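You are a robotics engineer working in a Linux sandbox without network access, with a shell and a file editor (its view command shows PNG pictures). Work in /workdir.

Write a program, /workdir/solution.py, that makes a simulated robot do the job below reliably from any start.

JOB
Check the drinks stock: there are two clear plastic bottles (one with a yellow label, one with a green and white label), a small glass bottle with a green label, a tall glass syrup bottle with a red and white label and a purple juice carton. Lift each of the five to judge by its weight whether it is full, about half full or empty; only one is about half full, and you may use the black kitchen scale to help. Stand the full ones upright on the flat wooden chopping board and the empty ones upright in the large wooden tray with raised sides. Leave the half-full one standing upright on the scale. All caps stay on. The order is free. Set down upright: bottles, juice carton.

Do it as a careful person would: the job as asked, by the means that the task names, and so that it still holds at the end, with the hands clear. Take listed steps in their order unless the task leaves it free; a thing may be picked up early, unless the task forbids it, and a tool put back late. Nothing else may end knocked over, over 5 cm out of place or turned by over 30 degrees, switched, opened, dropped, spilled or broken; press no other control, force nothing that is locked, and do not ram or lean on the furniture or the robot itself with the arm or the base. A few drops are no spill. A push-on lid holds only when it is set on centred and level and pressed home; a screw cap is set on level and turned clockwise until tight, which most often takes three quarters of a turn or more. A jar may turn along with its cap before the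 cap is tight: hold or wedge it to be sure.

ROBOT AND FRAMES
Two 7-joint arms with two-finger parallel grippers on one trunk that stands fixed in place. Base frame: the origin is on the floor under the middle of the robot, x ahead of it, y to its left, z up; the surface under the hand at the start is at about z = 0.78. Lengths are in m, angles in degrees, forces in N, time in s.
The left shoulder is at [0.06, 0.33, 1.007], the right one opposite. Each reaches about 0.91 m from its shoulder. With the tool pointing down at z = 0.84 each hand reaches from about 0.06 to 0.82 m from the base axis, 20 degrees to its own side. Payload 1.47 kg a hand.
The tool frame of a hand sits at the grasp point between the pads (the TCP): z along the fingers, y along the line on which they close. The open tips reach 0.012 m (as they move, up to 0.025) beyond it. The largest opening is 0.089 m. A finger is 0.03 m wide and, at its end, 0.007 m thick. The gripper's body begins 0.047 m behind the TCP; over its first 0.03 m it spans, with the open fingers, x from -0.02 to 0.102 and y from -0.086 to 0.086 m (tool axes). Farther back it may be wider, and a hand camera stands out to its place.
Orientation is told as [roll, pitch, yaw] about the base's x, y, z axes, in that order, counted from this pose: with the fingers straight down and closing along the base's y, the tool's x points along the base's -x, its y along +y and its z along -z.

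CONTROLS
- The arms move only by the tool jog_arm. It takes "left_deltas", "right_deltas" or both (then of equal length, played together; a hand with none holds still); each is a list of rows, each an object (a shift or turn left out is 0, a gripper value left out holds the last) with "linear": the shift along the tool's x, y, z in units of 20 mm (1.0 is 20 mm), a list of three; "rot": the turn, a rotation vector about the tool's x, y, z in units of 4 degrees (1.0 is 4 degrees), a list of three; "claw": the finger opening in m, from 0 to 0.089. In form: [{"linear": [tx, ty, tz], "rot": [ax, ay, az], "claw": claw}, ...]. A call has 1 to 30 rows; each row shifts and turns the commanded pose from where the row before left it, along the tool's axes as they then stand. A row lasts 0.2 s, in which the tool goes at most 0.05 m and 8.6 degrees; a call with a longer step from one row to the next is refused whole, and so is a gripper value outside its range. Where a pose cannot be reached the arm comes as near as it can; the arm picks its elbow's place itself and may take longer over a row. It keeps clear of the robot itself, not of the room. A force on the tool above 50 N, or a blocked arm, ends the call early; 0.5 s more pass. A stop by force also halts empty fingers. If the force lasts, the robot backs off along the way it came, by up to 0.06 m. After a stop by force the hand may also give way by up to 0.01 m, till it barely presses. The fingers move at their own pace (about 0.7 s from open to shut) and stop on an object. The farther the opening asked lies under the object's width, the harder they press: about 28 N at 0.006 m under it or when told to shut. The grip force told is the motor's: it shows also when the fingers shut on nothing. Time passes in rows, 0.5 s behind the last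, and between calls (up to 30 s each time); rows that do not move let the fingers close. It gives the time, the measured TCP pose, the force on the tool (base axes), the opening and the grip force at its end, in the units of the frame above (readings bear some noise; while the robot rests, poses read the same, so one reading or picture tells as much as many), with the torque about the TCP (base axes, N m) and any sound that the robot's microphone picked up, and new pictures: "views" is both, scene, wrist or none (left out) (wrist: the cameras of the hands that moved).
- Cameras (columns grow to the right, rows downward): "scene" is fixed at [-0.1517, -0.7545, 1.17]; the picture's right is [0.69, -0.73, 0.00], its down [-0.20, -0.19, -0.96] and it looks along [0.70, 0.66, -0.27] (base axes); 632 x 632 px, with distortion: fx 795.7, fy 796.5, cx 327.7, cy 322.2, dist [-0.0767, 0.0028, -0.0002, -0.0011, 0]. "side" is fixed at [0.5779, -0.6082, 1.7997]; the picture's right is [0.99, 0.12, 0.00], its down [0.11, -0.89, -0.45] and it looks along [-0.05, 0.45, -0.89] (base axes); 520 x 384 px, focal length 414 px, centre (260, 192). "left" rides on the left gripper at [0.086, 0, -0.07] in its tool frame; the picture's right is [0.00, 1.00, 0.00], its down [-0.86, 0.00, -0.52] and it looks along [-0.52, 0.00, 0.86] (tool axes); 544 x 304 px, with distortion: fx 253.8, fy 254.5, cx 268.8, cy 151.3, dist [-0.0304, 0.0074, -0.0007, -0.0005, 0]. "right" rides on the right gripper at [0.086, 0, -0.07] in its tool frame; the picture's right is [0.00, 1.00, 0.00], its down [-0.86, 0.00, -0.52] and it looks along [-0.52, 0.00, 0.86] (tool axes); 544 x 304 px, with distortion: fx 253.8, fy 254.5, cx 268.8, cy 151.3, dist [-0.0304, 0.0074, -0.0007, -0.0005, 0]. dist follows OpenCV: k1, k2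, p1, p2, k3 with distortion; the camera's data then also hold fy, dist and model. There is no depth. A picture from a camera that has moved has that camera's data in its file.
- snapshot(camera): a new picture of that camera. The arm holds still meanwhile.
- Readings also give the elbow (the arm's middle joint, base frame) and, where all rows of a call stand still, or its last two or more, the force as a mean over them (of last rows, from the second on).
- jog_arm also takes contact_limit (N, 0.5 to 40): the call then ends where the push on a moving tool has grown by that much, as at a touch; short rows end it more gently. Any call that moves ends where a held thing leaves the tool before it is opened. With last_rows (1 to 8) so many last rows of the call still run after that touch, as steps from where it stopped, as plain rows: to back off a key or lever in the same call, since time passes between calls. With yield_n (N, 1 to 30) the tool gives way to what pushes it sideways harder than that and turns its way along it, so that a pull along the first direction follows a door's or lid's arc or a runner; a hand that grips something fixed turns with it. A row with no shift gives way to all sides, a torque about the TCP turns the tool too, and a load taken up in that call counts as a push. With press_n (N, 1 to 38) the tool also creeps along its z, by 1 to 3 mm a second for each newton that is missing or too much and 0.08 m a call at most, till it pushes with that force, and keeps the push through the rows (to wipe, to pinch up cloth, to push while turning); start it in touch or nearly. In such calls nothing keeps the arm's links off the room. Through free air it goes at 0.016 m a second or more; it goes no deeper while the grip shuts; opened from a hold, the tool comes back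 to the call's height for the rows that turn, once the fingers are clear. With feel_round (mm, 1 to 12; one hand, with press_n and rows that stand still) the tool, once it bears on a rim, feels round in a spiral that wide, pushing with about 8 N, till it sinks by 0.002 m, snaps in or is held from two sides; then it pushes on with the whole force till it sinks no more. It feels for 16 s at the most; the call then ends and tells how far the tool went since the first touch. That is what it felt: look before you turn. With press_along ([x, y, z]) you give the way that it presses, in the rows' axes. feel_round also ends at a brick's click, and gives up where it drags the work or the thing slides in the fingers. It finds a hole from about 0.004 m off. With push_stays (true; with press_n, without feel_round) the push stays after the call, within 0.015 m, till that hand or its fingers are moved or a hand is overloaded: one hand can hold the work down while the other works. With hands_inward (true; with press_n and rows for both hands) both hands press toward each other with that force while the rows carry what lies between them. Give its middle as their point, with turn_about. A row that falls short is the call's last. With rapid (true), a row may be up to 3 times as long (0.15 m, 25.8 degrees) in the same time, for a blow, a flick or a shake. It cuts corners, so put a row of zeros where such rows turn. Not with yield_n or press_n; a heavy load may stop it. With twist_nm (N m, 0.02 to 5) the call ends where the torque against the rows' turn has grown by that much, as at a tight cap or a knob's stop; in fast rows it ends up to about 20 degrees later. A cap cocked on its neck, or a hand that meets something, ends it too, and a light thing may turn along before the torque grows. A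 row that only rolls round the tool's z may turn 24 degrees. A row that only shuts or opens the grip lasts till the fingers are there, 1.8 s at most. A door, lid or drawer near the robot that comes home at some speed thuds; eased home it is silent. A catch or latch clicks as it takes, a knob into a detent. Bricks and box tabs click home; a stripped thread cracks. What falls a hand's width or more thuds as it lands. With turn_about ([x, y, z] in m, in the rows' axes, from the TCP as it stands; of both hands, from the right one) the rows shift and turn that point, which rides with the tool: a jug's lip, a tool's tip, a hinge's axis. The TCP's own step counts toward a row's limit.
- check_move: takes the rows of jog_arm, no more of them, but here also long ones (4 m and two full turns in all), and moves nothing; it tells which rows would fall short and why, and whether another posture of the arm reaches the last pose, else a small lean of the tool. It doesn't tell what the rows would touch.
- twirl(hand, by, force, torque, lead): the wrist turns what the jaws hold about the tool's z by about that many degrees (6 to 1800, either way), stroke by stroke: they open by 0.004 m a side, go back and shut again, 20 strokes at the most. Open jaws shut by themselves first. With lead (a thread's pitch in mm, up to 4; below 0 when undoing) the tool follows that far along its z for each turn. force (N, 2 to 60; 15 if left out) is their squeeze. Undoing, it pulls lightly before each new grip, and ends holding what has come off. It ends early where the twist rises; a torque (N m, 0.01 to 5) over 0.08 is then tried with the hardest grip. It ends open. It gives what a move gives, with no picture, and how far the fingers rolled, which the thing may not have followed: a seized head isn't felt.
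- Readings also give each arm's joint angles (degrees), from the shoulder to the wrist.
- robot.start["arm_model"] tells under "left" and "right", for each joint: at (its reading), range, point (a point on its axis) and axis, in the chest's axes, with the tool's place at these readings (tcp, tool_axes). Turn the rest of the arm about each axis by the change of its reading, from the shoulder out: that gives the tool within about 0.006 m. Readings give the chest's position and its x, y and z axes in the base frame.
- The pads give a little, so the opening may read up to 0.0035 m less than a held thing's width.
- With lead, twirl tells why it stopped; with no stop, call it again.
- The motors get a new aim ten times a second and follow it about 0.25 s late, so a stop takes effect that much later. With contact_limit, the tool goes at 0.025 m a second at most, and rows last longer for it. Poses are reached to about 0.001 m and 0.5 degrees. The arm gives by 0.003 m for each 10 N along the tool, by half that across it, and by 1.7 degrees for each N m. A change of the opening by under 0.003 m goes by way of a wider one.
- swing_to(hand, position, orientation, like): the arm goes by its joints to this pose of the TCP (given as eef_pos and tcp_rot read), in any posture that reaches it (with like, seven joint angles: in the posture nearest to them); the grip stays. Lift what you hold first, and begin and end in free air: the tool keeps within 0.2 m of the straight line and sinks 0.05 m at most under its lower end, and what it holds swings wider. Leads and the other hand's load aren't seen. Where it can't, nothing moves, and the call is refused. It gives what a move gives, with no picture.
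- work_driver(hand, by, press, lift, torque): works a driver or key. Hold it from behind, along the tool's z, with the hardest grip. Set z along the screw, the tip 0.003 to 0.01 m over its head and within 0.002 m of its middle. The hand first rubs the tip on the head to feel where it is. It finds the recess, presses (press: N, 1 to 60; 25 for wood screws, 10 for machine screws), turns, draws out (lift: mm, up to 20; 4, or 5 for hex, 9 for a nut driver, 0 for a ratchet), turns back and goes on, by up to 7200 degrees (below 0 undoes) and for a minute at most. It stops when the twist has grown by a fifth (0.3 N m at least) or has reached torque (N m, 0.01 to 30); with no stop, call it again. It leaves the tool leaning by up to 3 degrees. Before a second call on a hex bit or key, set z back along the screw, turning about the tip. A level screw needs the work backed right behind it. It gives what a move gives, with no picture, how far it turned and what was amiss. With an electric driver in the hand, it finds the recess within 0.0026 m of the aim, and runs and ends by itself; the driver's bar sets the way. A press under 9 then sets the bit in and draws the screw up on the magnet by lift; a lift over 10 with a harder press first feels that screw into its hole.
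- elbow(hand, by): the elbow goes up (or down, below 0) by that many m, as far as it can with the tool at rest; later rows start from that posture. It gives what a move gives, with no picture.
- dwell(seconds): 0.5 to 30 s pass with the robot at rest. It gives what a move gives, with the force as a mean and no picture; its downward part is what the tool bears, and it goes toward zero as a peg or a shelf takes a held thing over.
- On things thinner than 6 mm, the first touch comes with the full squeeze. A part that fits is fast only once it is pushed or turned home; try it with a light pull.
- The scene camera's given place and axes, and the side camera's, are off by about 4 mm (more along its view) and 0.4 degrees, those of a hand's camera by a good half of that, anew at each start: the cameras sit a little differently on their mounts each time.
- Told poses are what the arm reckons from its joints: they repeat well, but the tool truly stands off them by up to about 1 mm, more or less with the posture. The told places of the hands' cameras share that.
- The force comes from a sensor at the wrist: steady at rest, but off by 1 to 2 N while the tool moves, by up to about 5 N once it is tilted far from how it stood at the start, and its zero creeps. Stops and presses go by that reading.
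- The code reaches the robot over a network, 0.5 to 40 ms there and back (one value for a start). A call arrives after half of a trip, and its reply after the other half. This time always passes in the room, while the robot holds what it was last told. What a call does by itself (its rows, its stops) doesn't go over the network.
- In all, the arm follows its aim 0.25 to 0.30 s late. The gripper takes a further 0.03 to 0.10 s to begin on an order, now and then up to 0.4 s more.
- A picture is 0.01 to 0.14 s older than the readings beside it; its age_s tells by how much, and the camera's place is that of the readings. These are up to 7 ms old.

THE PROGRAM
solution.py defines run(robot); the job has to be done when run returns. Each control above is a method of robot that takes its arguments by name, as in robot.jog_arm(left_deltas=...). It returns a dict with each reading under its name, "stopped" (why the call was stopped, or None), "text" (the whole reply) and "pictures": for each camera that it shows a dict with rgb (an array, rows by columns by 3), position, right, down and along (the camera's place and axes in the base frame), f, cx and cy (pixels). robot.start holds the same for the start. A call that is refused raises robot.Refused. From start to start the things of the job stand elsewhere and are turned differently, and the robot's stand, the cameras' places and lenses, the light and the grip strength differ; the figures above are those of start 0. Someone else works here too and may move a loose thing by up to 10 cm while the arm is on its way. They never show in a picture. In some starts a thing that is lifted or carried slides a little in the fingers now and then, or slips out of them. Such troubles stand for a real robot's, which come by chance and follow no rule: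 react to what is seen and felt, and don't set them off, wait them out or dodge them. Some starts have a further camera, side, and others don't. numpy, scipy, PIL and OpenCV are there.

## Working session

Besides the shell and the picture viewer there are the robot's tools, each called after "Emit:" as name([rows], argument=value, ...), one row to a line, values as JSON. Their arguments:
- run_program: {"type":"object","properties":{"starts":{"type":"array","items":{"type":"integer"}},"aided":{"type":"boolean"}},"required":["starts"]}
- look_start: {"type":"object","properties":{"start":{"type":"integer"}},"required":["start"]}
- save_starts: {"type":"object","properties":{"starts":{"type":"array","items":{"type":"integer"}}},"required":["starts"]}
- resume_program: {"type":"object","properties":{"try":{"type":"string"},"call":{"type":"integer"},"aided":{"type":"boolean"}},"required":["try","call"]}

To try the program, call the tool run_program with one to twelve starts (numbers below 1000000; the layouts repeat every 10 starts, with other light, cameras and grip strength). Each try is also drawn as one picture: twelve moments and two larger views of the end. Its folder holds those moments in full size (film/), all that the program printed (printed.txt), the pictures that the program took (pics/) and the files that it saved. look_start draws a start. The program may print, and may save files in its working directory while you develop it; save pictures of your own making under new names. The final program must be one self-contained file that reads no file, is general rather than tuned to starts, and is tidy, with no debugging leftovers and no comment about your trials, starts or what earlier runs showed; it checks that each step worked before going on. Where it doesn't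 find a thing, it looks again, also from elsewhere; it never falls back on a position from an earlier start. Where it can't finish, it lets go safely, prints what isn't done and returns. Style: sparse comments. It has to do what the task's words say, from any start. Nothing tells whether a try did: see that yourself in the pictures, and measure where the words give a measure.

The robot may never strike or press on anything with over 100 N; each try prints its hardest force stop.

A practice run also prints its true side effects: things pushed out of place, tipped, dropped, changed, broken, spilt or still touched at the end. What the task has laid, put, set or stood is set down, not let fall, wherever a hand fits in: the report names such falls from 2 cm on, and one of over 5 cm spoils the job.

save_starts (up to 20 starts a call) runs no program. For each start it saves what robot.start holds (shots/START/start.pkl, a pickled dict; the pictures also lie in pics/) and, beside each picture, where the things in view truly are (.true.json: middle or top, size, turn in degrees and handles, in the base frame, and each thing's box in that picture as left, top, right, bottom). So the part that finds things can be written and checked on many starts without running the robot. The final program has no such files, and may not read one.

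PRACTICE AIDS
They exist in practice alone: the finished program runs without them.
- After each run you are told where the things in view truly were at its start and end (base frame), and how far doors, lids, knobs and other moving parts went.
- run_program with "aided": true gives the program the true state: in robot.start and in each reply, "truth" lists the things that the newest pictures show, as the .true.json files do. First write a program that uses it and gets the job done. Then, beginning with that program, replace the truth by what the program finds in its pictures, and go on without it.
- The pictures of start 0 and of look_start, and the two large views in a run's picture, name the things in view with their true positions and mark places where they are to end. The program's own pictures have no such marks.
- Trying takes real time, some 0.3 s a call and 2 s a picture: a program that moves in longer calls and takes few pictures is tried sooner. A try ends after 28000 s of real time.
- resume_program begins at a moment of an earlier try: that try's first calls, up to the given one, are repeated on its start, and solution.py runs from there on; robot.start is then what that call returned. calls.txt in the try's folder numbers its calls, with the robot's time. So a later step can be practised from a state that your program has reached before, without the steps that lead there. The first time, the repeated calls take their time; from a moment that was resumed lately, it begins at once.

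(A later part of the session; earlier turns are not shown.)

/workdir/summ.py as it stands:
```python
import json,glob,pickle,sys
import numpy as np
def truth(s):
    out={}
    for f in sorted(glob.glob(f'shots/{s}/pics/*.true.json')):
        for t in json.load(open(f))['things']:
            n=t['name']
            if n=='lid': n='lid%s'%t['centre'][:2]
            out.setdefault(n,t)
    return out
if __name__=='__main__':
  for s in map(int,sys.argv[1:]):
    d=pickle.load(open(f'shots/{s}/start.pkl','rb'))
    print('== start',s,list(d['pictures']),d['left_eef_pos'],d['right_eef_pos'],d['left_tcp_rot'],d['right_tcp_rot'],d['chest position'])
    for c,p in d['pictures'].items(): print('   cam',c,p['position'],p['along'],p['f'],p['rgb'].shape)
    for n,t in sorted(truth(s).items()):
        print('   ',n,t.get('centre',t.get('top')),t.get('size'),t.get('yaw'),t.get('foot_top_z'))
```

View /workdir/v/t.png

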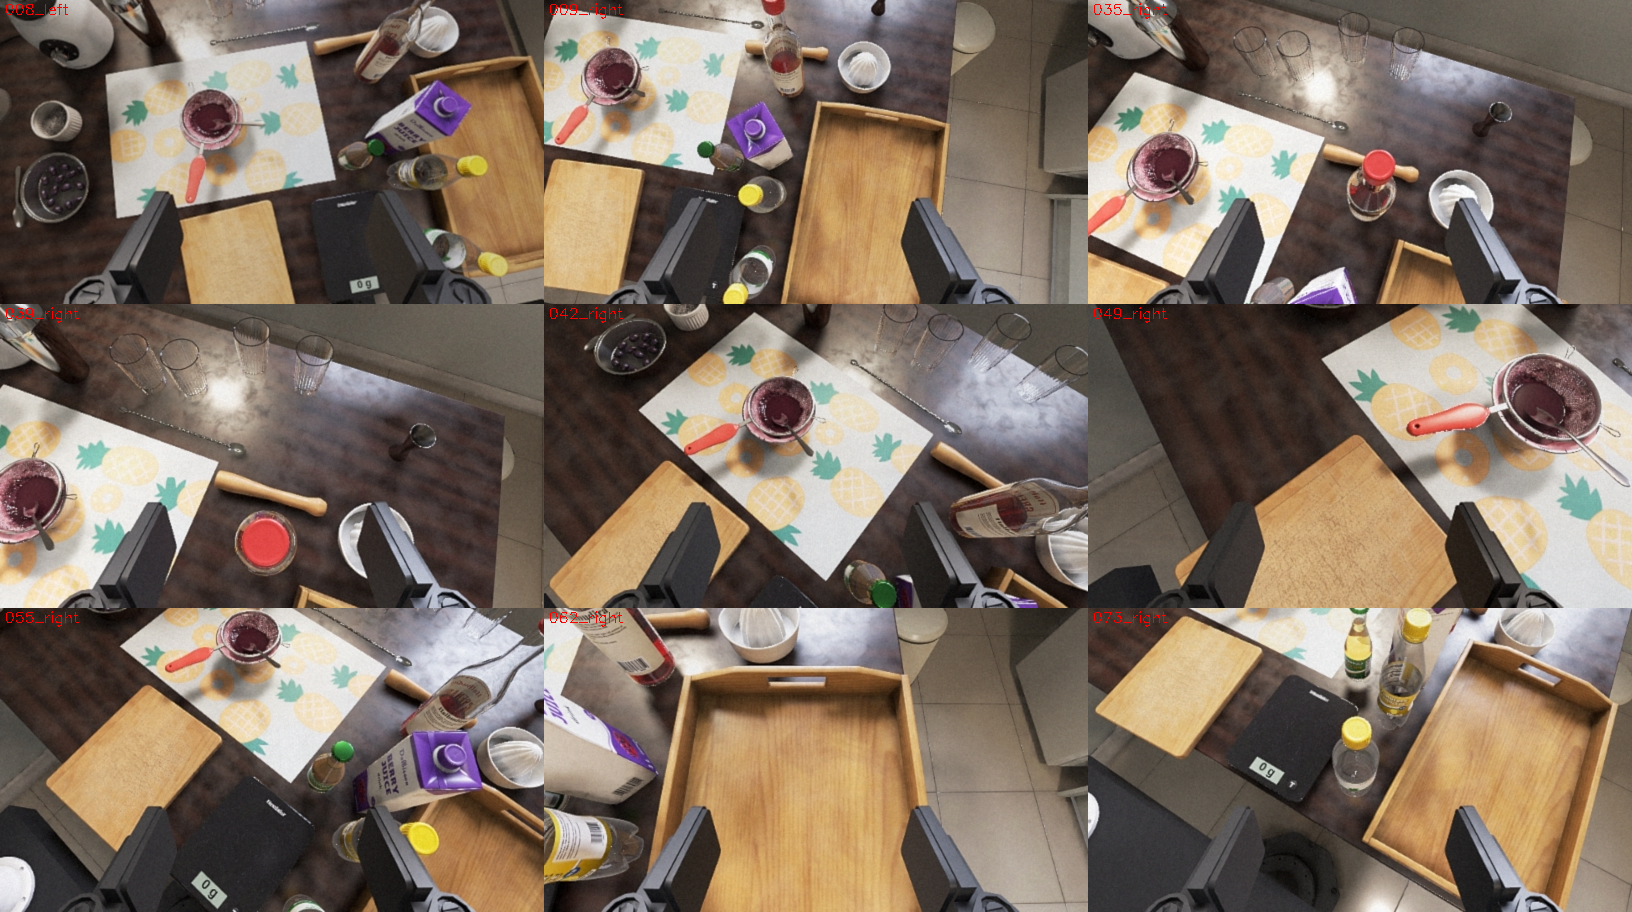

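```bash
mkdir -p /workdir/src; cd /workdir/src; cat > a_model.py <<'E'
"""Weigh five drinks in the hand and sort them: full to the board, empty to the tray, half full to the scale."""
from dataclasses import dataclass, field

import cv2
import numpy as np
from scipy import ndimage, optimize, sparse
from scipy.sparse.csgraph import dijkstra
from scipy.spatial.transform import Rotation

TABLE = 0.78
OPEN = 0.089
CLEAR_Z = 1.16
SIDE = {"left": 1, "right": -1}
OTHER = {"left": "right", "right": "left"}
TOOL_DOWN = np.diag([-1.0, 1.0, -1.0])


@dataclass(eq=False)
class Drink:
    name: str
    colour: str
    tiers: tuple  # (radius or half width, height) of stacked parts, the cap last
    cap_depth: float
    grip: float  # height of the TCP over the foot
    width: float
    tare: float
    content: float
    tilts: tuple = (20, 30, 40, 48, 56, 65, 73)
    square: bool = False
    xy: np.ndarray = None
    yaw: float = 0.0
    foot: float = TABLE
    weights: list = field(default_factory=list)
    tries: int = 0

    @property
    def radius(self):
        return self.tiers[0][0]

    @property
    def height(self):
        return self.tiers[-1][1]

    def prisms(self):
        half = self.radius if self.square else 0.0
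        tiers = [(r - half, self.foot + h) for r, h in self.tiers]
        return [(self.xy, self.yaw, (half, half), tiers)]


@dataclass(eq=False)
class Place:
    name: str
    half: tuple
    floor: float
    spots: tuple  # (u, v, extra cost) in the place's own axes
    rims: tuple = ()
    xy: np.ndarray = None
    yaw: float = 0.0

    def world(self, uv):
        return self.xy + np.asarray(uv) @ turn(self.yaw).T

    def local(self, xy):
        return (np.asarray(xy) - self.xy) @ turn(self.yaw)

    def prisms(self):
        parts = [(self.xy, self.yaw, self.half, [(0.0, TABLE + self.floor)])]
        if self.rims:
            (a, b), w = self.half, 0.007
            for s in (-1, 1):
                parts.append((self.world([0, s * (b - w)]), self.yaw, (a, w), [(0.0, TABLE + self.rims[0])]))
                parts.append((self.world([s * (a - w), 0]), self.yaw, (w, b), [(0.0, TABLE + self.rims[1])]))
        return parts


def make_drinks():
    return [
        Drink("plastic bottle with the green label", "yellow",
              ((0.032, 0.15), (0.027, 0.172), (0.02, 0.19), (0.016, 0.216)), 0.021, 0.207, 0.032, 0.02, 0.5),
        Drink("plastic bottle with the yellow label", "yellow",
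              ((0.033, 0.16), (0.027, 0.185), (0.02, 0.205), (0.016, 0.236)), 0.023, 0.226, 0.032, 0.025, 0.5),
        Drink("small glass bottle", "green",
              ((0.027, 0.1), (0.021, 0.125), (0.0145, 0.166)), 0.007, 0.155, 0.027, 0.17, 0.2),
        Drink("juice carton", "purple",
              ((0.0345, 0.221), (0.0135, 0.236)), 0.013, 0.206, 0.069, 0.035, 1.04, square=True),
        Drink("syrup bottle", "red",
              ((0.036, 0.19), (0.027, 0.21), (0.0165, 0.301)), 0.025, 0.25, 0.027, 0.45, 0.9, tilts=(56, 65, 73)),
    ]


def make_places():
    def mirrored(*spots):
        return tuple({(su * u, sv * v, c) for u, v, c in spots for su in (-1, 1) for sv in (-1, 1)})

    return {
        "full": Place("board", (0.14, 0.11), 0.016,
                      mirrored((0.066, 0, 0), (0.07, 0.025, 0.08), (0.078, 0.05, 0.25), (0, 0.05, 0.6), (0, 0, 0.7))),
        "half": Place("scale", (0.11, 0.085), 0.018, ((0.018, 0, 0),)),
        "empty": Place("tray", (0.23, 0.155), 0.009,
                       mirrored((0.075, 0.04, 0), (0.13, 0.06, 0.1), (0.13, 0, 0.1), (0, 0.06, 0.2), (0, 0, 0.2)),
                       rims=(0.048, 0.062)),
    }


# Geometry. A pose is (x, y, z, heading, tilt from straight down), with the camera on the upper side of the hand.

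def turn(degrees):
    c, s = np.cos(np.radians(degrees)), np.sin(np.radians(degrees))
    return np.array([[c, -s], [s, c]])


def wrap(angle, period=360.0):
    return (angle + period / 2) % period - period / 2


def tool_axes(poses):
    yaw, tilt = np.radians(poses[..., 3]), np.radians(poses[..., 4])
    c, s, ct, st = np.cos(yaw), np.sin(yaw), np.cos(tilt), np.sin(tilt)
    columns = [(ct * c, ct * s, st), (s, -c, 0 * c), (st * c, st * s, -ct)]
    return np.stack([np.stack(column, -1) for column in columns], -1)


def shoulder(hand):
    return np.array([0.06, 0.33 * SIDE[hand], 1.007])


def bearing(hand, xy):
    d = np.asarray(xy) - shoulder(hand)[:2]
    return np.degrees(np.arctan2(d[..., 1], d[..., 0]))


def shifted(pose, up=0.0, back=0.0):
    return pose + np.array([*(turn(pose[3]) @ [-back, 0]), up, 0, 0])


def sample(path, step=0.01):
    path = np.asarray(path, float)
    along = np.r_[0, np.cumsum(span(np.diff(path, axis=0)) + 1e-9)]
    at = np.linspace(0, along[-1], int(along[-1] / step) + 2)
    return np.stack([np.interp(at, along, column) for column in path.T], -1)


def span(steps):
    return np.linalg.norm(steps * [1, 1, 1, 0.004, 0.004], axis=-1)


def wrist_centre(hand, poses):
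    z = tool_axes(poses)[..., 2]
    flange = poses[..., :3] - 0.247 * z - shoulder(hand)
    across = flange - z * np.sum(flange * z, -1, keepdims=True)
    return flange - 0.076 * across / np.linalg.norm(across, axis=-1, keepdims=True)


def reach_margin(hand, poses):
    distance = np.linalg.norm(wrist_centre(hand, poses), axis=-1)
    return np.minimum(0.643 - distance, distance - 0.19)


HAND_BALLS = np.array([
    [0, 0.03, -0.072, 0.027], [0, -0.03, -0.072, 0.027], [0, 0, -0.072, 0.027],
    [0, 0.02, -0.112, 0.036], [0, -0.02, -0.112, 0.036], [0, 0, -0.155, 0.047], [0, 0, -0.2, 0.05],
    [0, 0, -0.25, 0.055], [-0.042, 0, -0.104, 0.027], [0.092, 0, -0.082, 0.025], [0.06, 0, -0.105, 0.014],
    [-0.065, 0, -0.25, 0.062], [-0.04, 0.05, -0.25, 0.055], [-0.04, -0.05, -0.25, 0.055]])


def arm_balls(hand, poses, gap):
    tip = 0.012 + 0.013 * np.sqrt(1 - gap / OPEN + 1e-6)
    y = gap / 2
    finger = np.array([[0.009, y + 0.004, tip - 0.006, 0.008], [-0.009, y + 0.004, tip - 0.006, 0.008],
                       [0, y + 0.006, tip - 0.024, 0.015], [0, y + 0.012, -0.038, 0.017],
                       [0, 0.052 + 0.48 * y, -0.06, 0.014]])
    balls = np.vstack([HAND_BALLS, finger, finger * [1, -1, 1, 1]])
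    centres = poses[:, None, :3] + np.einsum("nij,kj->nki", tool_axes(poses), balls[:, :3])
    wrist = wrist_centre(hand, poses)
    distance = np.linalg.norm(wrist, axis=-1)
    bend = np.arccos(np.clip((distance ** 2 + 0.351 ** 2 - 0.298 ** 2) / (2 * 0.351 * distance), -1, 1))
    rise = bend - 0.22 - np.arcsin(wrist[:, 2] / distance)
    inward = -wrist[:, :2] / np.linalg.norm(wrist[:, :2], axis=-1, keepdims=True)
    forearm = np.c_[inward * np.cos(rise)[:, None], np.sin(rise)]
    links = (shoulder(hand) + wrist)[:, None] + forearm[:, None] * np.array([0.07, 0.15, 0.23])[:, None]
    return np.concatenate([centres, links], 1), np.r_[balls[:, 3], 0.06, 0.06, 0.06]


def load_discs(drink, poses):
    if drink.square:
        r = drink.radius
        discs = [(u * r / 2, v * r / 2, h, r * 0.71) for u in (-1, 1) for v in (-1, 1) for h in (0, 0.1)]
    else:
        discs = [(0, 0, 0, drink.radius)] + [(0, 0, h, r) for r, h in drink.tiers]
    u, v, h, radii = np.array(discs).T
    c, s = np.cos(np.radians(poses[:, 3:4])), np.sin(np.radians(poses[:, 3:4]))
    centres = np.stack([poses[:, :1] + c * u - s * v, poses[:, 1:2] + s * u + c * v,
                        poses[:, 2:3] - drink.grip + h], -1)
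    return centres, radii


def distance_to(prisms, centres, flat=0.0, round_=0.0):
    """Least distance, per row, from balls (round_) or level discs (flat) to upright prisms."""
    best = np.full(len(centres), 1.0)
    x, y, z = np.moveaxis(centres, -1, 0)
    for xy, yaw, half, tiers in prisms:
        if (z - round_).min() > tiers[-1][1] + 0.08:
            continue
        c, s = turn(yaw)[:, 0]
        u = np.abs(c * (x - xy[0]) + s * (y - xy[1])) - half[0]
        v = np.abs(c * (y - xy[1]) - s * (x - xy[0])) - half[1]
        level = np.hypot(np.maximum(u, 0), np.maximum(v, 0)) + np.minimum(np.maximum(u, v), 0) - flat
        for radius, top in tiers:
            a, b = level - radius, z - top
            d = np.hypot(np.maximum(a, 0), np.maximum(b, 0)) + np.minimum(np.maximum(a, b), 0)
            best = np.minimum(best, (d - round_).min(-1))
    return best


E
cat > c_plan.py <<'E'
@dataclass
class Grasp:
    hand: str
    pose: np.ndarray
    hover: np.ndarray
    cost: float


class Planner:
    LIFTS = np.array([0.045, 0.085, 0.13, 0.19, 0.26, 0.34])
    SWINGS = np.arange(-75, 76, 15)
    XS, YS = np.arange(0.225, 0.98, 0.025), np.arange(-0.6, 0.61, 0.025)

    def __init__(self, drinks, places):
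        self.drinks, self.places = drinks, places
        self.lanes = []

    def mark_lanes(self):
        """Note the table between the things of the job; elsewhere there may be clutter to stay above."""
        hub = self.places["half"].xy
        for thing in [*self.drinks, *self.places.values()]:
            if thing.xy is not None:
                self.lanes.append((hub.copy(), thing.xy.copy()))

    def off_lanes(self, xy):
        off = np.full(len(xy), 1.0)
        for a, b in self.lanes:
            t = np.clip((xy - a) @ (b - a) / ((b - a) @ (b - a) + 1e-9), 0, 1)
            off = np.minimum(off, np.linalg.norm(xy - a - t[:, None] * (b - a), axis=-1) - 0.05)
        for place in self.places.values():
            off = np.minimum(off, (np.abs(place.local(xy)) - place.half).max(-1) + 0.04)
        return np.maximum(off, 0)

    def standing(self, but):
        return [p for d in self.drinks if d is not but and d.xy is not None for p in d.prisms()]

    def hand_room(self, hand, poses, drink, gap=OPEN):
        centres, radii = arm_balls(hand, poses, gap)
        return distance_to(self.standing(drink), centres, round_=radii)

    def load_room(self, poses, drink, bases=True):
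        prisms = self.standing(drink)
        for place in self.places.values():
            prisms += place.prisms()[0 if bases else 1:]
        centres, radii = load_discs(drink, poses)
        return distance_to(prisms, centres, flat=radii)

    @staticmethod
    def tightness(room, least=0.008):
        return np.where(room < least, np.inf, (np.maximum(0.045 - room, 0) / 0.025) ** 3)

    @staticmethod
    def strain(hand, poses):
        margin = reach_margin(hand, poses)
        swing = np.abs(wrap(poses[..., 3] - bearing(hand, poses[..., :2])))
        cost = (np.maximum(0.04 - margin, 0) / 0.04) ** 2 * 0.6 + (swing / 75) ** 2 * 0.6
        return np.where((margin < 0) | (swing > 83), np.inf, cost)

    def way_in(self, hand, pose, drink):
        """The best pose above everything from which the open hand comes straight to pose, and its cost."""
        best = None, np.inf
        for back, extra in ((0.03, 0), (0, 0.02), (0.08, 0.05), (0.15, 0.15)):
            hover = shifted(pose, CLEAR_Z - pose[2], back)
            line = sample([pose, hover], 0.02)
            cost = extra + self.strain(hand, line).max()
            if cost < best[1]:
                cost += self.tightness(self.hand_room(hand, line, drink).min())
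                if cost < best[1]:
                    best = hover, float(cost)
        return best

    def spots(self, hand, drink, tilt, place, limit=6):
        """The best (cost, pose, spot) for standing the drink on the place."""
        poses, spots = [], []
        for spot in place.spots:
            xy = place.world(spot[:2])
            for swing in self.SWINGS:
                poses.append([*xy, TABLE + place.floor + drink.grip, bearing(hand, xy) + swing, tilt])
                spots.append(spot)
        poses, spots = np.array(poses), np.array(spots)
        costs = spots[:, 2] + self.strain(hand, poses) + self.strain(hand, poses + [0, 0, 0.07, 0, 0])
        costs += self.tightness(self.hand_room(hand, poses, drink), 0.012)
        costs += self.tightness(self.load_room(poses, drink, bases=False), 0.015)
        costs += 0.8 * np.linalg.norm(place.xy - self.places["half"].xy)
        costs -= 0.8 * np.linalg.norm(poses[:, :2] - self.places["half"].xy, axis=-1) * (place.name == "board")
        return [(costs[i], poses[i], spots[i, :2]) for i in np.argsort(costs)[:limit] if np.isfinite(costs[i])]

    def grasps(self, drink, goals):
        """Ways to take the drink, cheapest first; those that also reach all the goals are preferred."""
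        found = []
        for hand in SIDE:
            ahead = bearing(hand, drink.xy)
            yaws = ahead + self.SWINGS
            if drink.square:
                yaws = ahead + wrap(drink.yaw - ahead, 90) + np.array([-90, 0, 90])
            for tilt in drink.tilts:
                poses = np.array([[*drink.xy, drink.foot + drink.grip, yaw, tilt] for yaw in yaws])
                raised = poses + [0, 0, self.LIFTS[0], 0, 0]
                costs = self.strain(hand, raised) + self.tightness(self.hand_room(hand, poses, drink))
                if not np.isfinite(costs.min()):
                    continue
                onward = [self.spots(hand, drink, tilt, goal, 1) for goal in goals]
                onward = np.mean([min(s[0][0], 6) if s else 12 for s in onward])
                for i in np.argsort(costs)[:2]:
                    hover, cost = self.way_in(hand, poses[i], drink)
                    cost += costs[i] / 2 + onward + abs(tilt - 40) / 100
                    if np.isfinite(cost):
                        found.append(Grasp(hand, poses[i], hover, cost))
        return sorted(found, key=lambda g: g.cost)

    def toll(self, hand, poses, drink):
        """Cost per metre of carrying the drink through these poses."""
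        cost = 1 + self.strain(hand, poses)
        ok = np.isfinite(cost)
        if ok.any():
            poses = poses[ok]
            lift = poses[:, 2] - drink.grip - TABLE
            room = np.minimum(self.hand_room(hand, poses, drink, drink.width), self.load_room(poses, drink) + 0.005)
            cost[ok] += 2 * self.tightness(room, 0.01) + 12 * lift
            cost[ok] += 150 * self.off_lanes(poses[:, :2]) * np.where(lift < 0.16, 1, 0.2)
        return cost

    def line_toll(self, hand, a, b, drink):
        return self.toll(hand, sample([a, b]), drink).mean() * (span(b - a) + 1e-6)

    def carry_path(self, hand, drink, start, ends):
        """The cheapest path from start to one of the ends [(cost, pose)], as (index of the end, poses)."""
        x, y, lift, swing = np.meshgrid(self.XS, self.YS, self.LIFTS, self.SWINGS, indexing="ij")
        yaw = bearing(hand, np.stack([x, y], -1)) + swing
        nodes = np.stack([x, y, TABLE + drink.grip + lift, yaw, np.full(x.shape, start[4])], -1).reshape(-1, 5)
        tolls = np.full(len(nodes), np.inf)
        near = np.flatnonzero(self.off_lanes(nodes[:, :2]) < 0.15)
        for part in np.array_split(near, len(near) // 4000 + 1):
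            tolls[part] = self.toll(hand, nodes[part], drink)
        index = np.arange(len(nodes)).reshape(x.shape)
        edges = []
        for step in ((1, 0, 0, 0), (0, 1, 0, 0), (1, 1, 0, 0), (1, -1, 0, 0), (0, 0, 1, 0), (0, 0, 0, 1)):
            a = index[tuple(slice(max(-s, 0), n - max(s, 0)) for s, n in zip(step, x.shape))].ravel()
            b = index[tuple(slice(max(s, 0), n - max(-s, 0)) for s, n in zip(step, x.shape))].ravel()
            edges.append(np.c_[a, b, (tolls[a] + tolls[b]) / 2 * span(nodes[a] - nodes[b])])
        extra = np.array([start] + [pose for _, pose in ends])
        for k, pose in enumerate(extra):
            for i in np.argsort(np.where(np.isfinite(tolls), span(nodes - pose), np.inf))[:10]:
                edges.append([[len(nodes) + k, i, self.line_toll(hand, pose, nodes[i], drink)]])
        edges = np.vstack(edges)
        edges = edges[np.isfinite(edges[:, 2])]
        first, nodes = len(nodes), np.vstack([nodes, extra])
        graph = sparse.csr_matrix((edges[:, 2], edges[:, :2].T.astype(int)), shape=(len(nodes),) * 2)
        totals, before = dijkstra(graph, directed=False, indices=first, return_predecessors=True)
        totals = totals[first + 1:] + [3 * cost for cost, _ in ends]
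        best = int(np.argmin(totals))
        if not np.isfinite(totals[best]):
            return None
        chain = [first + 1 + best]
        while chain[-1] != first:
            chain.append(before[chain[-1]])
        return best, self.straighten(hand, drink, nodes[chain[::-1]])

    def straighten(self, hand, drink, path):
        steps = [min(self.line_toll(hand, a, b, drink), 5.0) for a, b in zip(path, path[1:])]
        so_far = np.r_[0, np.cumsum(steps)]
        keep = [0]
        while keep[-1] < len(path) - 1:
            i = keep[-1]
            shortcuts = (j for j in range(len(path) - 1, i + 1, -1)
                         if self.line_toll(hand, path[i], path[j], drink) <= so_far[j] - so_far[i] + 0.01)
            keep.append(next(shortcuts, i + 1))
        return path[keep]


E
cat > d_arm.py <<'E'
class Arms:
    def __init__(self, robot):
        self.robot, self.now = robot, robot.start

    def read(self, hand, name):
        return np.array(self.now[f"{hand}_{name}"])

    def axes(self, hand):
        return Rotation.from_euler("xyz", self.read(hand, "tcp_rot"), degrees=True).as_matrix() @ TOOL_DOWN

    def pose(self, hand):
        axes = self.axes(hand)
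        yaw = np.arctan2(axes[0, 1], -axes[1, 1])
        return np.r_[self.read(hand, "eef_pos"), np.degrees([yaw, np.arctan2(axes[2, 0], -axes[2, 2])])]

    def jog(self, rows, **options):
        self.now = self.robot.jog_arm(**{f"{hand}_deltas": r for hand, r in rows.items()}, **options)
        return self.now["stopped"]

    def rows(self, hand, poses):
        place, axes, rows = self.read(hand, "eef_pos"), self.axes(hand), []
        for pose, goal in zip(poses, tool_axes(poses)):
            spin = Rotation.from_matrix(axes.T @ goal).as_rotvec(degrees=True)
            rows.append({"linear": (axes.T @ (pose[:3] - place) / 0.02).tolist(), "rot": (spin / 4).tolist()})
            place, axes = pose[:3], goal
        return rows

    def timed(self, hand, path, step, count=None):
        """Poses along the path, one for each row, easing in and out."""
        dense = sample([self.pose(hand), *path], 0.002)
        count = count or int(span(np.diff(dense, axis=0)).sum() / step) + 3
        speeds = np.minimum(np.minimum(np.arange(1, count + 1), np.arange(count, 0, -1)), 3)
        at = np.cumsum(speeds) / speeds.sum() * (len(dense) - 1)
        return np.stack([np.interp(at, np.arange(len(dense)), column) for column in dense.T], -1)

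    def move(self, paths, step=0.03, views="none", rest=0):
        """Lead each hand along its path; gives why it was stopped, or None."""
        count = max(len(self.timed(hand, path, step)) for hand, path in paths.items())
        plans = {hand: self.timed(hand, path, step, count) for hand, path in paths.items()}
        plans = {hand: np.vstack([plan] + [plan[-1]] * rest) for hand, plan in plans.items()}
        parts = np.array_split(np.arange(count + rest), (count + rest + 29) // 30)
        for part in parts:
            rows = {hand: self.rows(hand, plan[part]) for hand, plan in plans.items()}
            stopped = self.jog(rows, views=views if part is parts[-1] else "none")
            if stopped:
                return stopped
        return None

    def claw(self, hand, gap, views="none"):
        self.jog({hand: [{"claw": gap}, {}]}, views=views)

    def load(self, hand, seconds=1.0):
        self.now = self.robot.dwell(seconds=seconds)
        return -float(self.read(hand, "mean force")[2])

    def swing(self, hand, pose):
        angles = Rotation.from_matrix(tool_axes(pose) @ TOOL_DOWN).as_euler("xyz", degrees=True)
        self.now = self.robot.swing_to(hand=hand, position=pose[:3].tolist(), orientation=angles.tolist(),
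                                       like=[0, -30, 0, 110, 0, 60, 0])


E
cat > e_job0.py <<'E'
NAMES={'soda water bottle':0,'lemonade bottle':1,'amber soda bottle':2,'juice carton':3,'grenadine bottle':4}
def survey_pose(hand,k):
    s=SIDE[hand]
    return np.array([[0.40,0.24*s,1.3,-10*s,28],[0.62,0.16*s,1.28,-25*s,42],[0.36,0.56*s,1.3,0,30]][k])
class Job:
    def __init__(s,robot):
        s.arms=Arms(robot); s.robot=robot
        s.drinks=make_drinks(); s.places=make_places(); s.plan=Planner(s.drinks,s.places); s.held=None
        s.truth()
    def truth(s):
        tr=s.arms.now.get('truth') or []
        if isinstance(tr,dict): tr=tr['things']
        moved=False
        for t in tr:
            n=t['name']; th=None
            if n in NAMES:
                th=s.drinks[NAMES[n]]; xy=np.array(t['centre'][:2]); yaw=t['yaw']
                if th is s.held or t['tilt']>2: print('    T',n,t['centre'],'tilt',t['tilt'],'yaw',yaw,t['foot_top_z'])
                if th is s.held: continue
                th.foot=t['foot_top_z'][0]
            elif n=='board': th=s.places['full']; xy=np.array(t['top'][:2]); yaw=t['yaw']
            elif n=='tray': th=s.places['empty']; xy=np.array(t['top'][:2]); yaw=t['yaw']
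            elif n=='kitchen scale': th=s.places['half']; xy=np.array(t['centre'][:2]); yaw=t['yaw']+90
            if th is None: continue
            if th.xy is not None and np.linalg.norm(th.xy-xy)>0.006:
                print('  MOVED',n,th.xy.round(3),xy,'yaw',th.yaw,yaw,'t',s.arms.now['t']); moved=True
            th.xy=xy; th.yaw=yaw
        return moved
    def go(s,hand,path,**k):
        st=s.arms.move({hand:path},**k)
        if st: print('  STOP',st,s.arms.now['t'])
        err=s.arms.pose(hand)-path[-1]
        if span(err)>0.006: print('  off',err.round(3))
        return (s.truth() if k.get('views') else False) or st
    def run(s):
        A=s.arms
        rows={}
        for h in SIDE:
            d=np.array([0.4,0.25*SIDE[h],1.24])-A.read(h,'eef_pos')
            rows[h]=[{'linear':(A.axes(h).T@(w)/0.02).tolist()} for w in [np.array([0,0,d[2]/5])]*5+[np.array([d[0],d[1],0])/5]*5]
        A.jog(rows)
        for h in SIDE: A.swing(h,survey_pose(h,0))
        for k in (0,1):
            A.move({h:[survey_pose(h,k)] for h in SIDE},views='wrist'); s.truth()
        s.plan.mark_lanes()
        todo=list(s.drinks); last=None
        for it in range(10):
            if not todo: break
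            opts=[(g[0].cost+(1.0 if d.name=='syrup bottle' else 0),d,g[0]) for d in todo for g in [s.plan.grasps(d,list(s.places.values()))] if g]
            if not opts: print('no grasp'); break
            c,d,g=min(opts,key=lambda o:o[0]); h=g.hand
            print(d.name,h,g.pose.round(3),round(c,2),'t',A.now['t'])
            mv={h:[g.hover]}
            if h!=last:
                A.move({OTHER[h]:[survey_pose(OTHER[h],2)]},views='wrist'); s.truth()
            last=h
            if s.go(h,[g.hover],views='wrist'): continue
            pre=g.pose+(g.hover-g.pose)*min(1,(d.height-d.grip+0.045)/(g.hover[2]-g.pose[2]))
            if s.go(h,[pre],step=0.02,views='wrist') or s.go(h,[g.pose],step=0.012,views='wrist'):
                s.go(h,[g.hover]); continue
            f0=A.load(h); A.claw(h,0.0); s.held=d
            print('  gap',A.read(h,'finger_gap'),A.read(h,'gripper_force'),A.read(h,'contact_force'),A.read(h,'joint angles'))
            up=shifted(g.pose,0.045+d.foot-TABLE)
            st=s.go(h,[up],step=0.01,views='wrist')
            f=[A.load(h)-f0 for _ in range(2)]; w=np.mean(f)/9.81
            lvl=(w-d.tare)/d.content
            print('  W',np.round(f,2),'kg',round(w,3),'level',round(lvl,2),'gap',A.read(h,'finger_gap'),A.read(h,'gripper_force'),A.read(h,'moment'))
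            if st or A.read(h,'finger_gap')<0.01:
                s.held=None; A.claw(h,OPEN); s.go(h,[g.hover],views='both'); continue
            place=s.places['full' if lvl>0.75 else 'empty' if lvl<0.25 else 'half']
            sp=s.plan.spots(h,d,g.pose[4],place,12)
            res=s.plan.carry_path(h,d,up,[(c,shifted(p,0.03 if not place.rims else 0.05)) for c,p,_ in sp]) if sp else None
            if res is None: print('  no path'); path=[up]; end=g.pose
            else: path=res[1]; end=sp[res[0]][1]
            print('  path',place.name,np.round(path,3).tolist())
            st=s.go(h,list(path),step=0.022,views='wrist')
            print('  gap',A.read(h,'finger_gap'),A.read(h,'gripper_force'),A.read(h,'contact_force'),A.read(h,'moment'),A.read(h,'joint angles'))
            A.now=s.robot.snapshot(camera=OTHER[h]) | {k:v for k,v in A.now.items() if k not in ('truth','pictures')}; s.truth()
            if A.read(h,'finger_gap')<0.01 or (isinstance(st,str)):
                s.held=None; A.claw(h,OPEN); p=A.pose(h); s.go(h,[shifted(p,CLEAR_Z-p[2],0.03)],views='both'); continue
            p=A.pose(h); n=int((p[2]-end[2]+0.006)/0.003)+1
            st=A.jog({h:A.rows(h,np.linspace(p,shifted(end,-0.006),n+1)[1:])},contact_limit=3)
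            print('  down',st,'dz',round(A.pose(h)[2]-end[2],4),A.read(h,'contact_force'),'load',round(A.load(h,0.5)-f0,2))
            A.claw(h,OPEN); s.held=None; d.xy=end[:2].copy(); d.foot=TABLE+place.floor
            print('  zero',round(A.load(h)-f0,2))
            hov,_=s.plan.way_in(h,end,d)
            s.go(h,[hov if hov is not None else shifted(end,CLEAR_Z-end[2],0.03)],step=0.02,views='wrist')
            todo.remove(d)
        if last: A.move({OTHER[last]:[survey_pose(OTHER[last],0)+[0,0.1*SIDE[OTHER[last]],0,0,0]],last:[survey_pose(last,0)]},views='wrist'); s.truth()
def main(robot): Job(robot).run()
E
cat > z_dev.py <<'E'

import pickle as _pickle
class _Rec:
    def __init__(s,r): s.r=r; s.start=r.start; s.Refused=r.Refused; s.log=[]; s.add('start',{},r.start)
    def add(s,n,k,res):
        e={a:b for a,b in res.items() if a!='pictures'}
        e['pictures']={c:{**{a:b for a,b in p.items() if a!='rgb'},'sum':int(p['rgb'].astype(np.int64).sum())} for c,p in (res.get('pictures') or {}).items()}
        s.log.append((n,k,e))
    def __getattr__(s,n):
        def f(**k):
            res=getattr(s.r,n)(**k); s.add(n,k,res); return res
        return f
def run(robot):
    r=_Rec(robot)
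    try: main(r)
    finally: _pickle.dump(r.log,open('log.pkl','wb'))
E
cat a_model.py c_plan.py d_arm.py e_job0.py z_dev.py > ../solution.py
cd ..; cat > simplan.py <<'E'
import sys,time,numpy as np
from solution import *
from summ import truth
N={'soda water bottle':0,'lemonade bottle':1,'amber soda bottle':2,'juice carton':3,'grenadine bottle':4}
def setup(s):
    T=truth(s); D=make_drinks(); P=make_places()
    for n,i in N.items(): D[i].xy=np.array(T[n]['centre'][:2]); D[i].yaw=T[n]['yaw']
    P['full'].xy=np.array(T['board']['top'][:2]); P['full'].yaw=T['board']['yaw']
    P['empty'].xy=np.array(T['tray']['top'][:2]); P['empty'].yaw=T['tray']['yaw']
    P['half'].xy=np.array(T['kitchen scale']['centre'][:2]); P['half'].yaw=T['kitchen scale']['yaw']+90
    return D,P
if __name__=='__main__':
  for s in map(int,sys.argv[1:]):
    D,P=setup(s); pl=Planner(D,P); pl.mark_lanes(); todo=list(D); dest=dict(zip(D,['empty','empty','full','full','half']))
    print('start',s)
    while todo:
        t=time.time()
        opts=[(g[0].cost+(1.0 if d.name=='syrup bottle' else 0),d,g[0]) for d in todo for g in [pl.grasps(d,list(P.values()))] if g]
        c,d,g=min(opts,key=lambda o:o[0]); h=g.hand; t1=time.time()
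        place=P[dest[d]]; sp=pl.spots(h,d,g.pose[4],place,12)
        i,path=pl.carry_path(h,d,shifted(g.pose,0.045),[(c,shifted(p,0.03 if not place.rims else 0.05)) for c,p,_ in sp])
        S=sample(path)
        print('  %-14s %-5s c=%.2f sw=%3.0f tilt=%2.0f room %.3f| spot c=%.2f n=%d len %.2f lift %.3f hand %.3f load %.3f reach %.3f t %.1f %.1f'%(d.name[-14:],h,c,g.pose[3]-bearing(h,d.xy),g.pose[4],pl.hand_room(h,sample([g.pose,g.hover]),d).min(),sp[i][0],len(path),len(S)*0.01,S[:,2].max()-d.grip-TABLE,pl.hand_room(h,S,d,d.width).min(),pl.load_room(S,d).min(),reach_margin(h,S).min(),t1-t,time.time()-t1))
        d.xy=sp[i][1][:2]; d.yaw=sp[i][1][3]; d.foot=TABLE+place.floor; todo.remove(d)
E
python3 simplan.py 0 1 2 3 4 5 6 7 8 9
```

```text
start 0
  e yellow label right c=0.10 sw=  0 tilt=40 room 0.045| spot c=0.30 n=3 len 0.24 lift 0.084 hand 0.050 load 0.014 reach 0.088 t 0.7 1.2
  he green label right c=0.12 sw=  0 tilt=40 room 0.083| spot c=0.30 n=4 len 0.41 lift 0.085 hand 0.068 load 0.020 reach 0.059 t 0.6 1.0
  juice carton   right c=0.27 sw= 19 tilt=40 room 0.047| spot c=-0.01 n=5 len 0.54 lift 0.046 hand 0.079 load 0.022 reach 0.080 t 0.4 1.1
  l glass bottle right c=0.31 sw=  0 tilt=40 room 0.098| spot c=0.09 n=3 len 0.43 lift 0.046 hand 0.052 load 0.027 reach 0.183 t 0.2 1.0
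  syrup bottle   right c=5.30 sw=  0 tilt=56 room 0.055| spot c=0.00 n=2 len 0.43 lift 0.048 hand 0.080 load 0.029 reach 0.076 t 0.1 1.0
start 1
  he green label left  c=0.08 sw=  0 tilt=40 room 0.047| spot c=0.30 n=3 len 0.21 lift 0.085 hand 0.065 load 0.014 reach 0.060 t 0.6 1.0
  e yellow label right c=0.12 sw=  0 tilt=40 room 0.100| spot c=0.30 n=4 len 0.25 lift 0.085 hand 0.091 load 0.021 reach 0.202 t 0.4 1.0
  l glass bottle right c=0.21 sw=  0 tilt=40 room 0.090| spot c=0.05 n=3 len 0.39 lift 0.046 hand 0.093 load 0.027 reach 0.135 t 0.3 1.1
  syrup bottle   right c=2.00 sw= 30 tilt=56 room 0.028| spot c=0.00 n=2 len 0.40 lift 0.048 hand 0.058 load 0.011 reach 0.025 t 0.1 0.9
  juice carton   right c=4.58 sw=-15 tilt=56 room 0.037| spot c=-0.05 n=4 len 0.73 lift 0.190 hand 0.027 load 0.022 reach 0.029 t 0.0 1.2
start 2
  he green label left  c=0.10 sw=  0 tilt=40 room 0.091| spot c=0.31 n=3 len 0.25 lift 0.085 hand 0.108 load 0.014 reach 0.115 t 0.7 1.0
  l glass bottle right c=0.11 sw=  0 tilt=40 room 0.101| spot c=0.01 n=2 len 0.27 lift 0.046 hand 0.129 load 0.029 reach 0.042 t 0.6 1.2
  juice carton   left  c=0.13 sw=  2 tilt=40 room 0.042| spot c=-0.00 n=3 len 0.56 lift 0.046 hand 0.055 load 0.027 reach 0.067 t 0.4 1.2
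  e yellow label right c=4.10 sw=  0 tilt=40 room 0.124| spot c=0.31 n=3 len 0.26 lift 0.084 hand 0.091 load 0.020 reach 0.188 t 0.2 1.0
  syrup bottle   left  c=5.30 sw=  0 tilt=56 room 0.146| spot c=0.00 n=2 len 0.37 lift 0.048 hand 0.158 load 0.029 reach 0.038 t 0.1 0.9
start 3
  he green label right c=0.10 sw=  0 tilt=40 room 0.077| spot c=0.33 n=3 len 0.27 lift 0.084 hand 0.083 load 0.014 reach 0.094 t 0.6 1.0
  e yellow label right c=0.27 sw=-30 tilt=40 room 0.042| spot c=0.33 n=3 len 0.26 lift 0.085 hand 0.049 load 0.015 reach 0.208 t 0.5 1.0
  juice carton   right c=0.35 sw=-33 tilt=40 room 0.046| spot c=-0.04 n=4 len 0.69 lift 0.046 hand 0.075 load 0.020 reach 0.046 t 0.4 1.3
  l glass bottle right c=0.28 sw=  0 tilt=40 room 0.079| spot c=0.06 n=3 len 0.38 lift 0.046 hand 0.050 load 0.027 reach 0.143 t 0.2 1.2
  syrup bottle   right c=5.33 sw=  0 tilt=56 room 0.111| spot c=0.00 n=2 len 0.39 lift 0.048 hand 0.129 load 0.029 reach 0.041 t 0.1 1.1
start 4
  he green label right c=0.08 sw=  0 tilt=40 room 0.057| spot c=0.30 n=4 len 0.24 lift 0.085 hand 0.054 load 0.020 reach 0.067 t 0.6 1.0
  e yellow label right c=0.08 sw=  0 tilt=40 room 0.096| spot c=0.30 n=3 len 0.26 lift 0.085 hand 0.091 load 0.013 reach 0.155 t 0.5 1.0
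  juice carton   right c=0.53 sw= 44 tilt=40 room 0.044| spot c=-0.05 n=4 len 0.70 lift 0.046 hand 0.060 load 0.010 reach 0.070 t 0.3 1.2
  l glass bottle right c=0.29 sw=  0 tilt=40 room 0.056| spot c=0.06 n=3 len 0.43 lift 0.046 hand 0.051 load 0.027 reach 0.114 t 0.2 1.2
  syrup bottle   right c=5.32 sw=  0 tilt=56 room 0.091| spot c=0.00 n=2 len 0.41 lift 0.048 hand 0.107 load 0.029 reach 0.042 t 0.0 1.1
start 5
  e yellow label left  c=0.09 sw=  0 tilt=40 room 0.043| spot c=0.30 n=3 len 0.22 lift 0.084 hand 0.085 load 0.018 reach 0.081 t 0.7 0.9
  he green label right c=0.17 sw=-15 tilt=40 room 0.103| spot c=0.30 n=3 len 0.39 lift 0.085 hand 0.051 load 0.016 reach 0.061 t 0.5 1.0
  juice carton   right c=0.32 sw=-21 tilt=40 room 0.040| spot c=0.05 n=4 len 0.61 lift 0.046 hand 0.061 load 0.024 reach 0.129 t 0.4 1.2
  l glass bottle left  c=0.67 sw= 15 tilt=56 room 0.042| spot c=0.53 n=5 len 0.66 lift 0.130 hand 0.015 load 0.008 reach 0.028 t 0.2 1.1
  syrup bottle   right c=5.30 sw=  0 tilt=56 room 0.093| spot c=0.00 n=2 len 0.36 lift 0.048 hand 0.113 load 0.029 reach 0.087 t 0.1 1.1
start 6
  he green label left  c=0.12 sw=  0 tilt=40 room 0.096| spot c=0.30 n=3 len 0.21 lift 0.084 hand 0.119 load 0.013 reach 0.126 t 0.7 0.9
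  e yellow label right c=0.27 sw=-30 tilt=40 room 0.043| spot c=0.30 n=3 len 0.24 lift 0.084 hand 0.052 load 0.007 reach 0.190 t 0.4 0.8
  juice carton   right c=0.40 sw=-24 tilt=40 room 0.036| spot c=0.05 n=4 len 0.51 lift 0.046 hand 0.073 load 0.024 reach 0.128 t 0.3 1.0
  l glass bottle left  c=0.59 sw=  0 tilt=30 room 0.063| spot c=0.35 n=6 len 0.62 lift 0.085 hand 0.015 load 0.006 reach 0.045 t 0.2 1.0
  syrup bottle   left  c=5.30 sw=  0 tilt=56 room 0.050| spot c=0.00 n=2 len 0.40 lift 0.048 hand 0.066 load 0.029 reach 0.037 t 0.1 1.0
start 7
  e yellow label right c=0.10 sw=  0 tilt=40 room 0.078| spot c=0.30 n=3 len 0.23 lift 0.084 hand 0.110 load 0.017 reach 0.088 t 0.8 1.0
  juice carton   right c=0.15 sw=-19 tilt=40 room 0.066| spot c=-0.04 n=6 len 0.78 lift 0.046 hand 0.070 load 0.016 reach 0.047 t 0.6 1.3
  l glass bottle right c=0.17 sw=  0 tilt=40 room 0.038| spot c=0.05 n=3 len 0.37 lift 0.046 hand 0.052 load 0.027 reach 0.161 t 0.3 1.0
  he green label right c=0.99 sw=  0 tilt=30 room 0.104| spot c=0.30 n=4 len 0.47 lift 0.085 hand 0.052 load 0.012 reach 0.067 t 0.2 0.9
  syrup bottle   right c=5.30 sw=  0 tilt=56 room 0.059| spot c=0.00 n=2 len 0.42 lift 0.048 hand 0.084 load 0.029 reach 0.085 t 0.1 1.0
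start 8
  he green label right c=0.10 sw=  0 tilt=40 room 0.068| spot c=0.34 n=3 len 0.29 lift 0.084 hand 0.078 load 0.014 reach 0.080 t 0.7 1.1
  e yellow label right c=0.25 sw=-30 tilt=40 room 0.043| spot c=0.34 n=3 len 0.29 lift 0.084 hand 0.052 load 0.018 reach 0.186 t 0.6 1.0
  juice carton   right c=0.26 sw=-21 tilt=40 room 0.069| spot c=-0.05 n=3 len 0.63 lift 0.046 hand 0.082 load 0.027 reach 0.070 t 0.4 1.1
  l glass bottle right c=0.26 sw=  0 tilt=40 room 0.049| spot c=0.05 n=3 len 0.42 lift 0.046 hand 0.056 load 0.027 reach 0.125 t 0.2 1.0
  syrup bottle   right c=5.33 sw=  0 tilt=56 room 0.086| spot c=0.00 n=2 len 0.41 lift 0.048 hand 0.117 load 0.029 reach 0.121 t 0.1 1.0
start 9
  e yellow label right c=0.08 sw=  0 tilt=40 room 0.106| spot c=0.30 n=3 len 0.25 lift 0.085 hand 0.118 load 0.014 reach 0.135 t 0.6 1.1
  l glass bottle right c=0.17 sw=  0 tilt=40 room 0.042| spot c=-0.05 n=3 len 0.59 lift 0.046 hand 0.057 load 0.027 reach 0.099 t 0.5 1.2
  he green label left  c=0.21 sw=  0 tilt=40 room 0.262| spot c=0.30 n=3 len 0.29 lift 0.084 hand 0.101 load 0.022 reach 0.071 t 0.4 0.9
  juice carton   right c=0.45 sw=-10 tilt=40 room 0.032| spot c=0.05 n=3 len 0.61 lift 0.046 hand 0.052 load 0.006 reach 0.155 t 0.2 1.1
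  syrup bottle   left  c=5.30 sw=  0 tilt=56 room 0.044| spot c=0.00 n=2 len 0.40 lift 0.048 hand 0.062 load 0.029 reach 0.066 t 0.1 0.8
```

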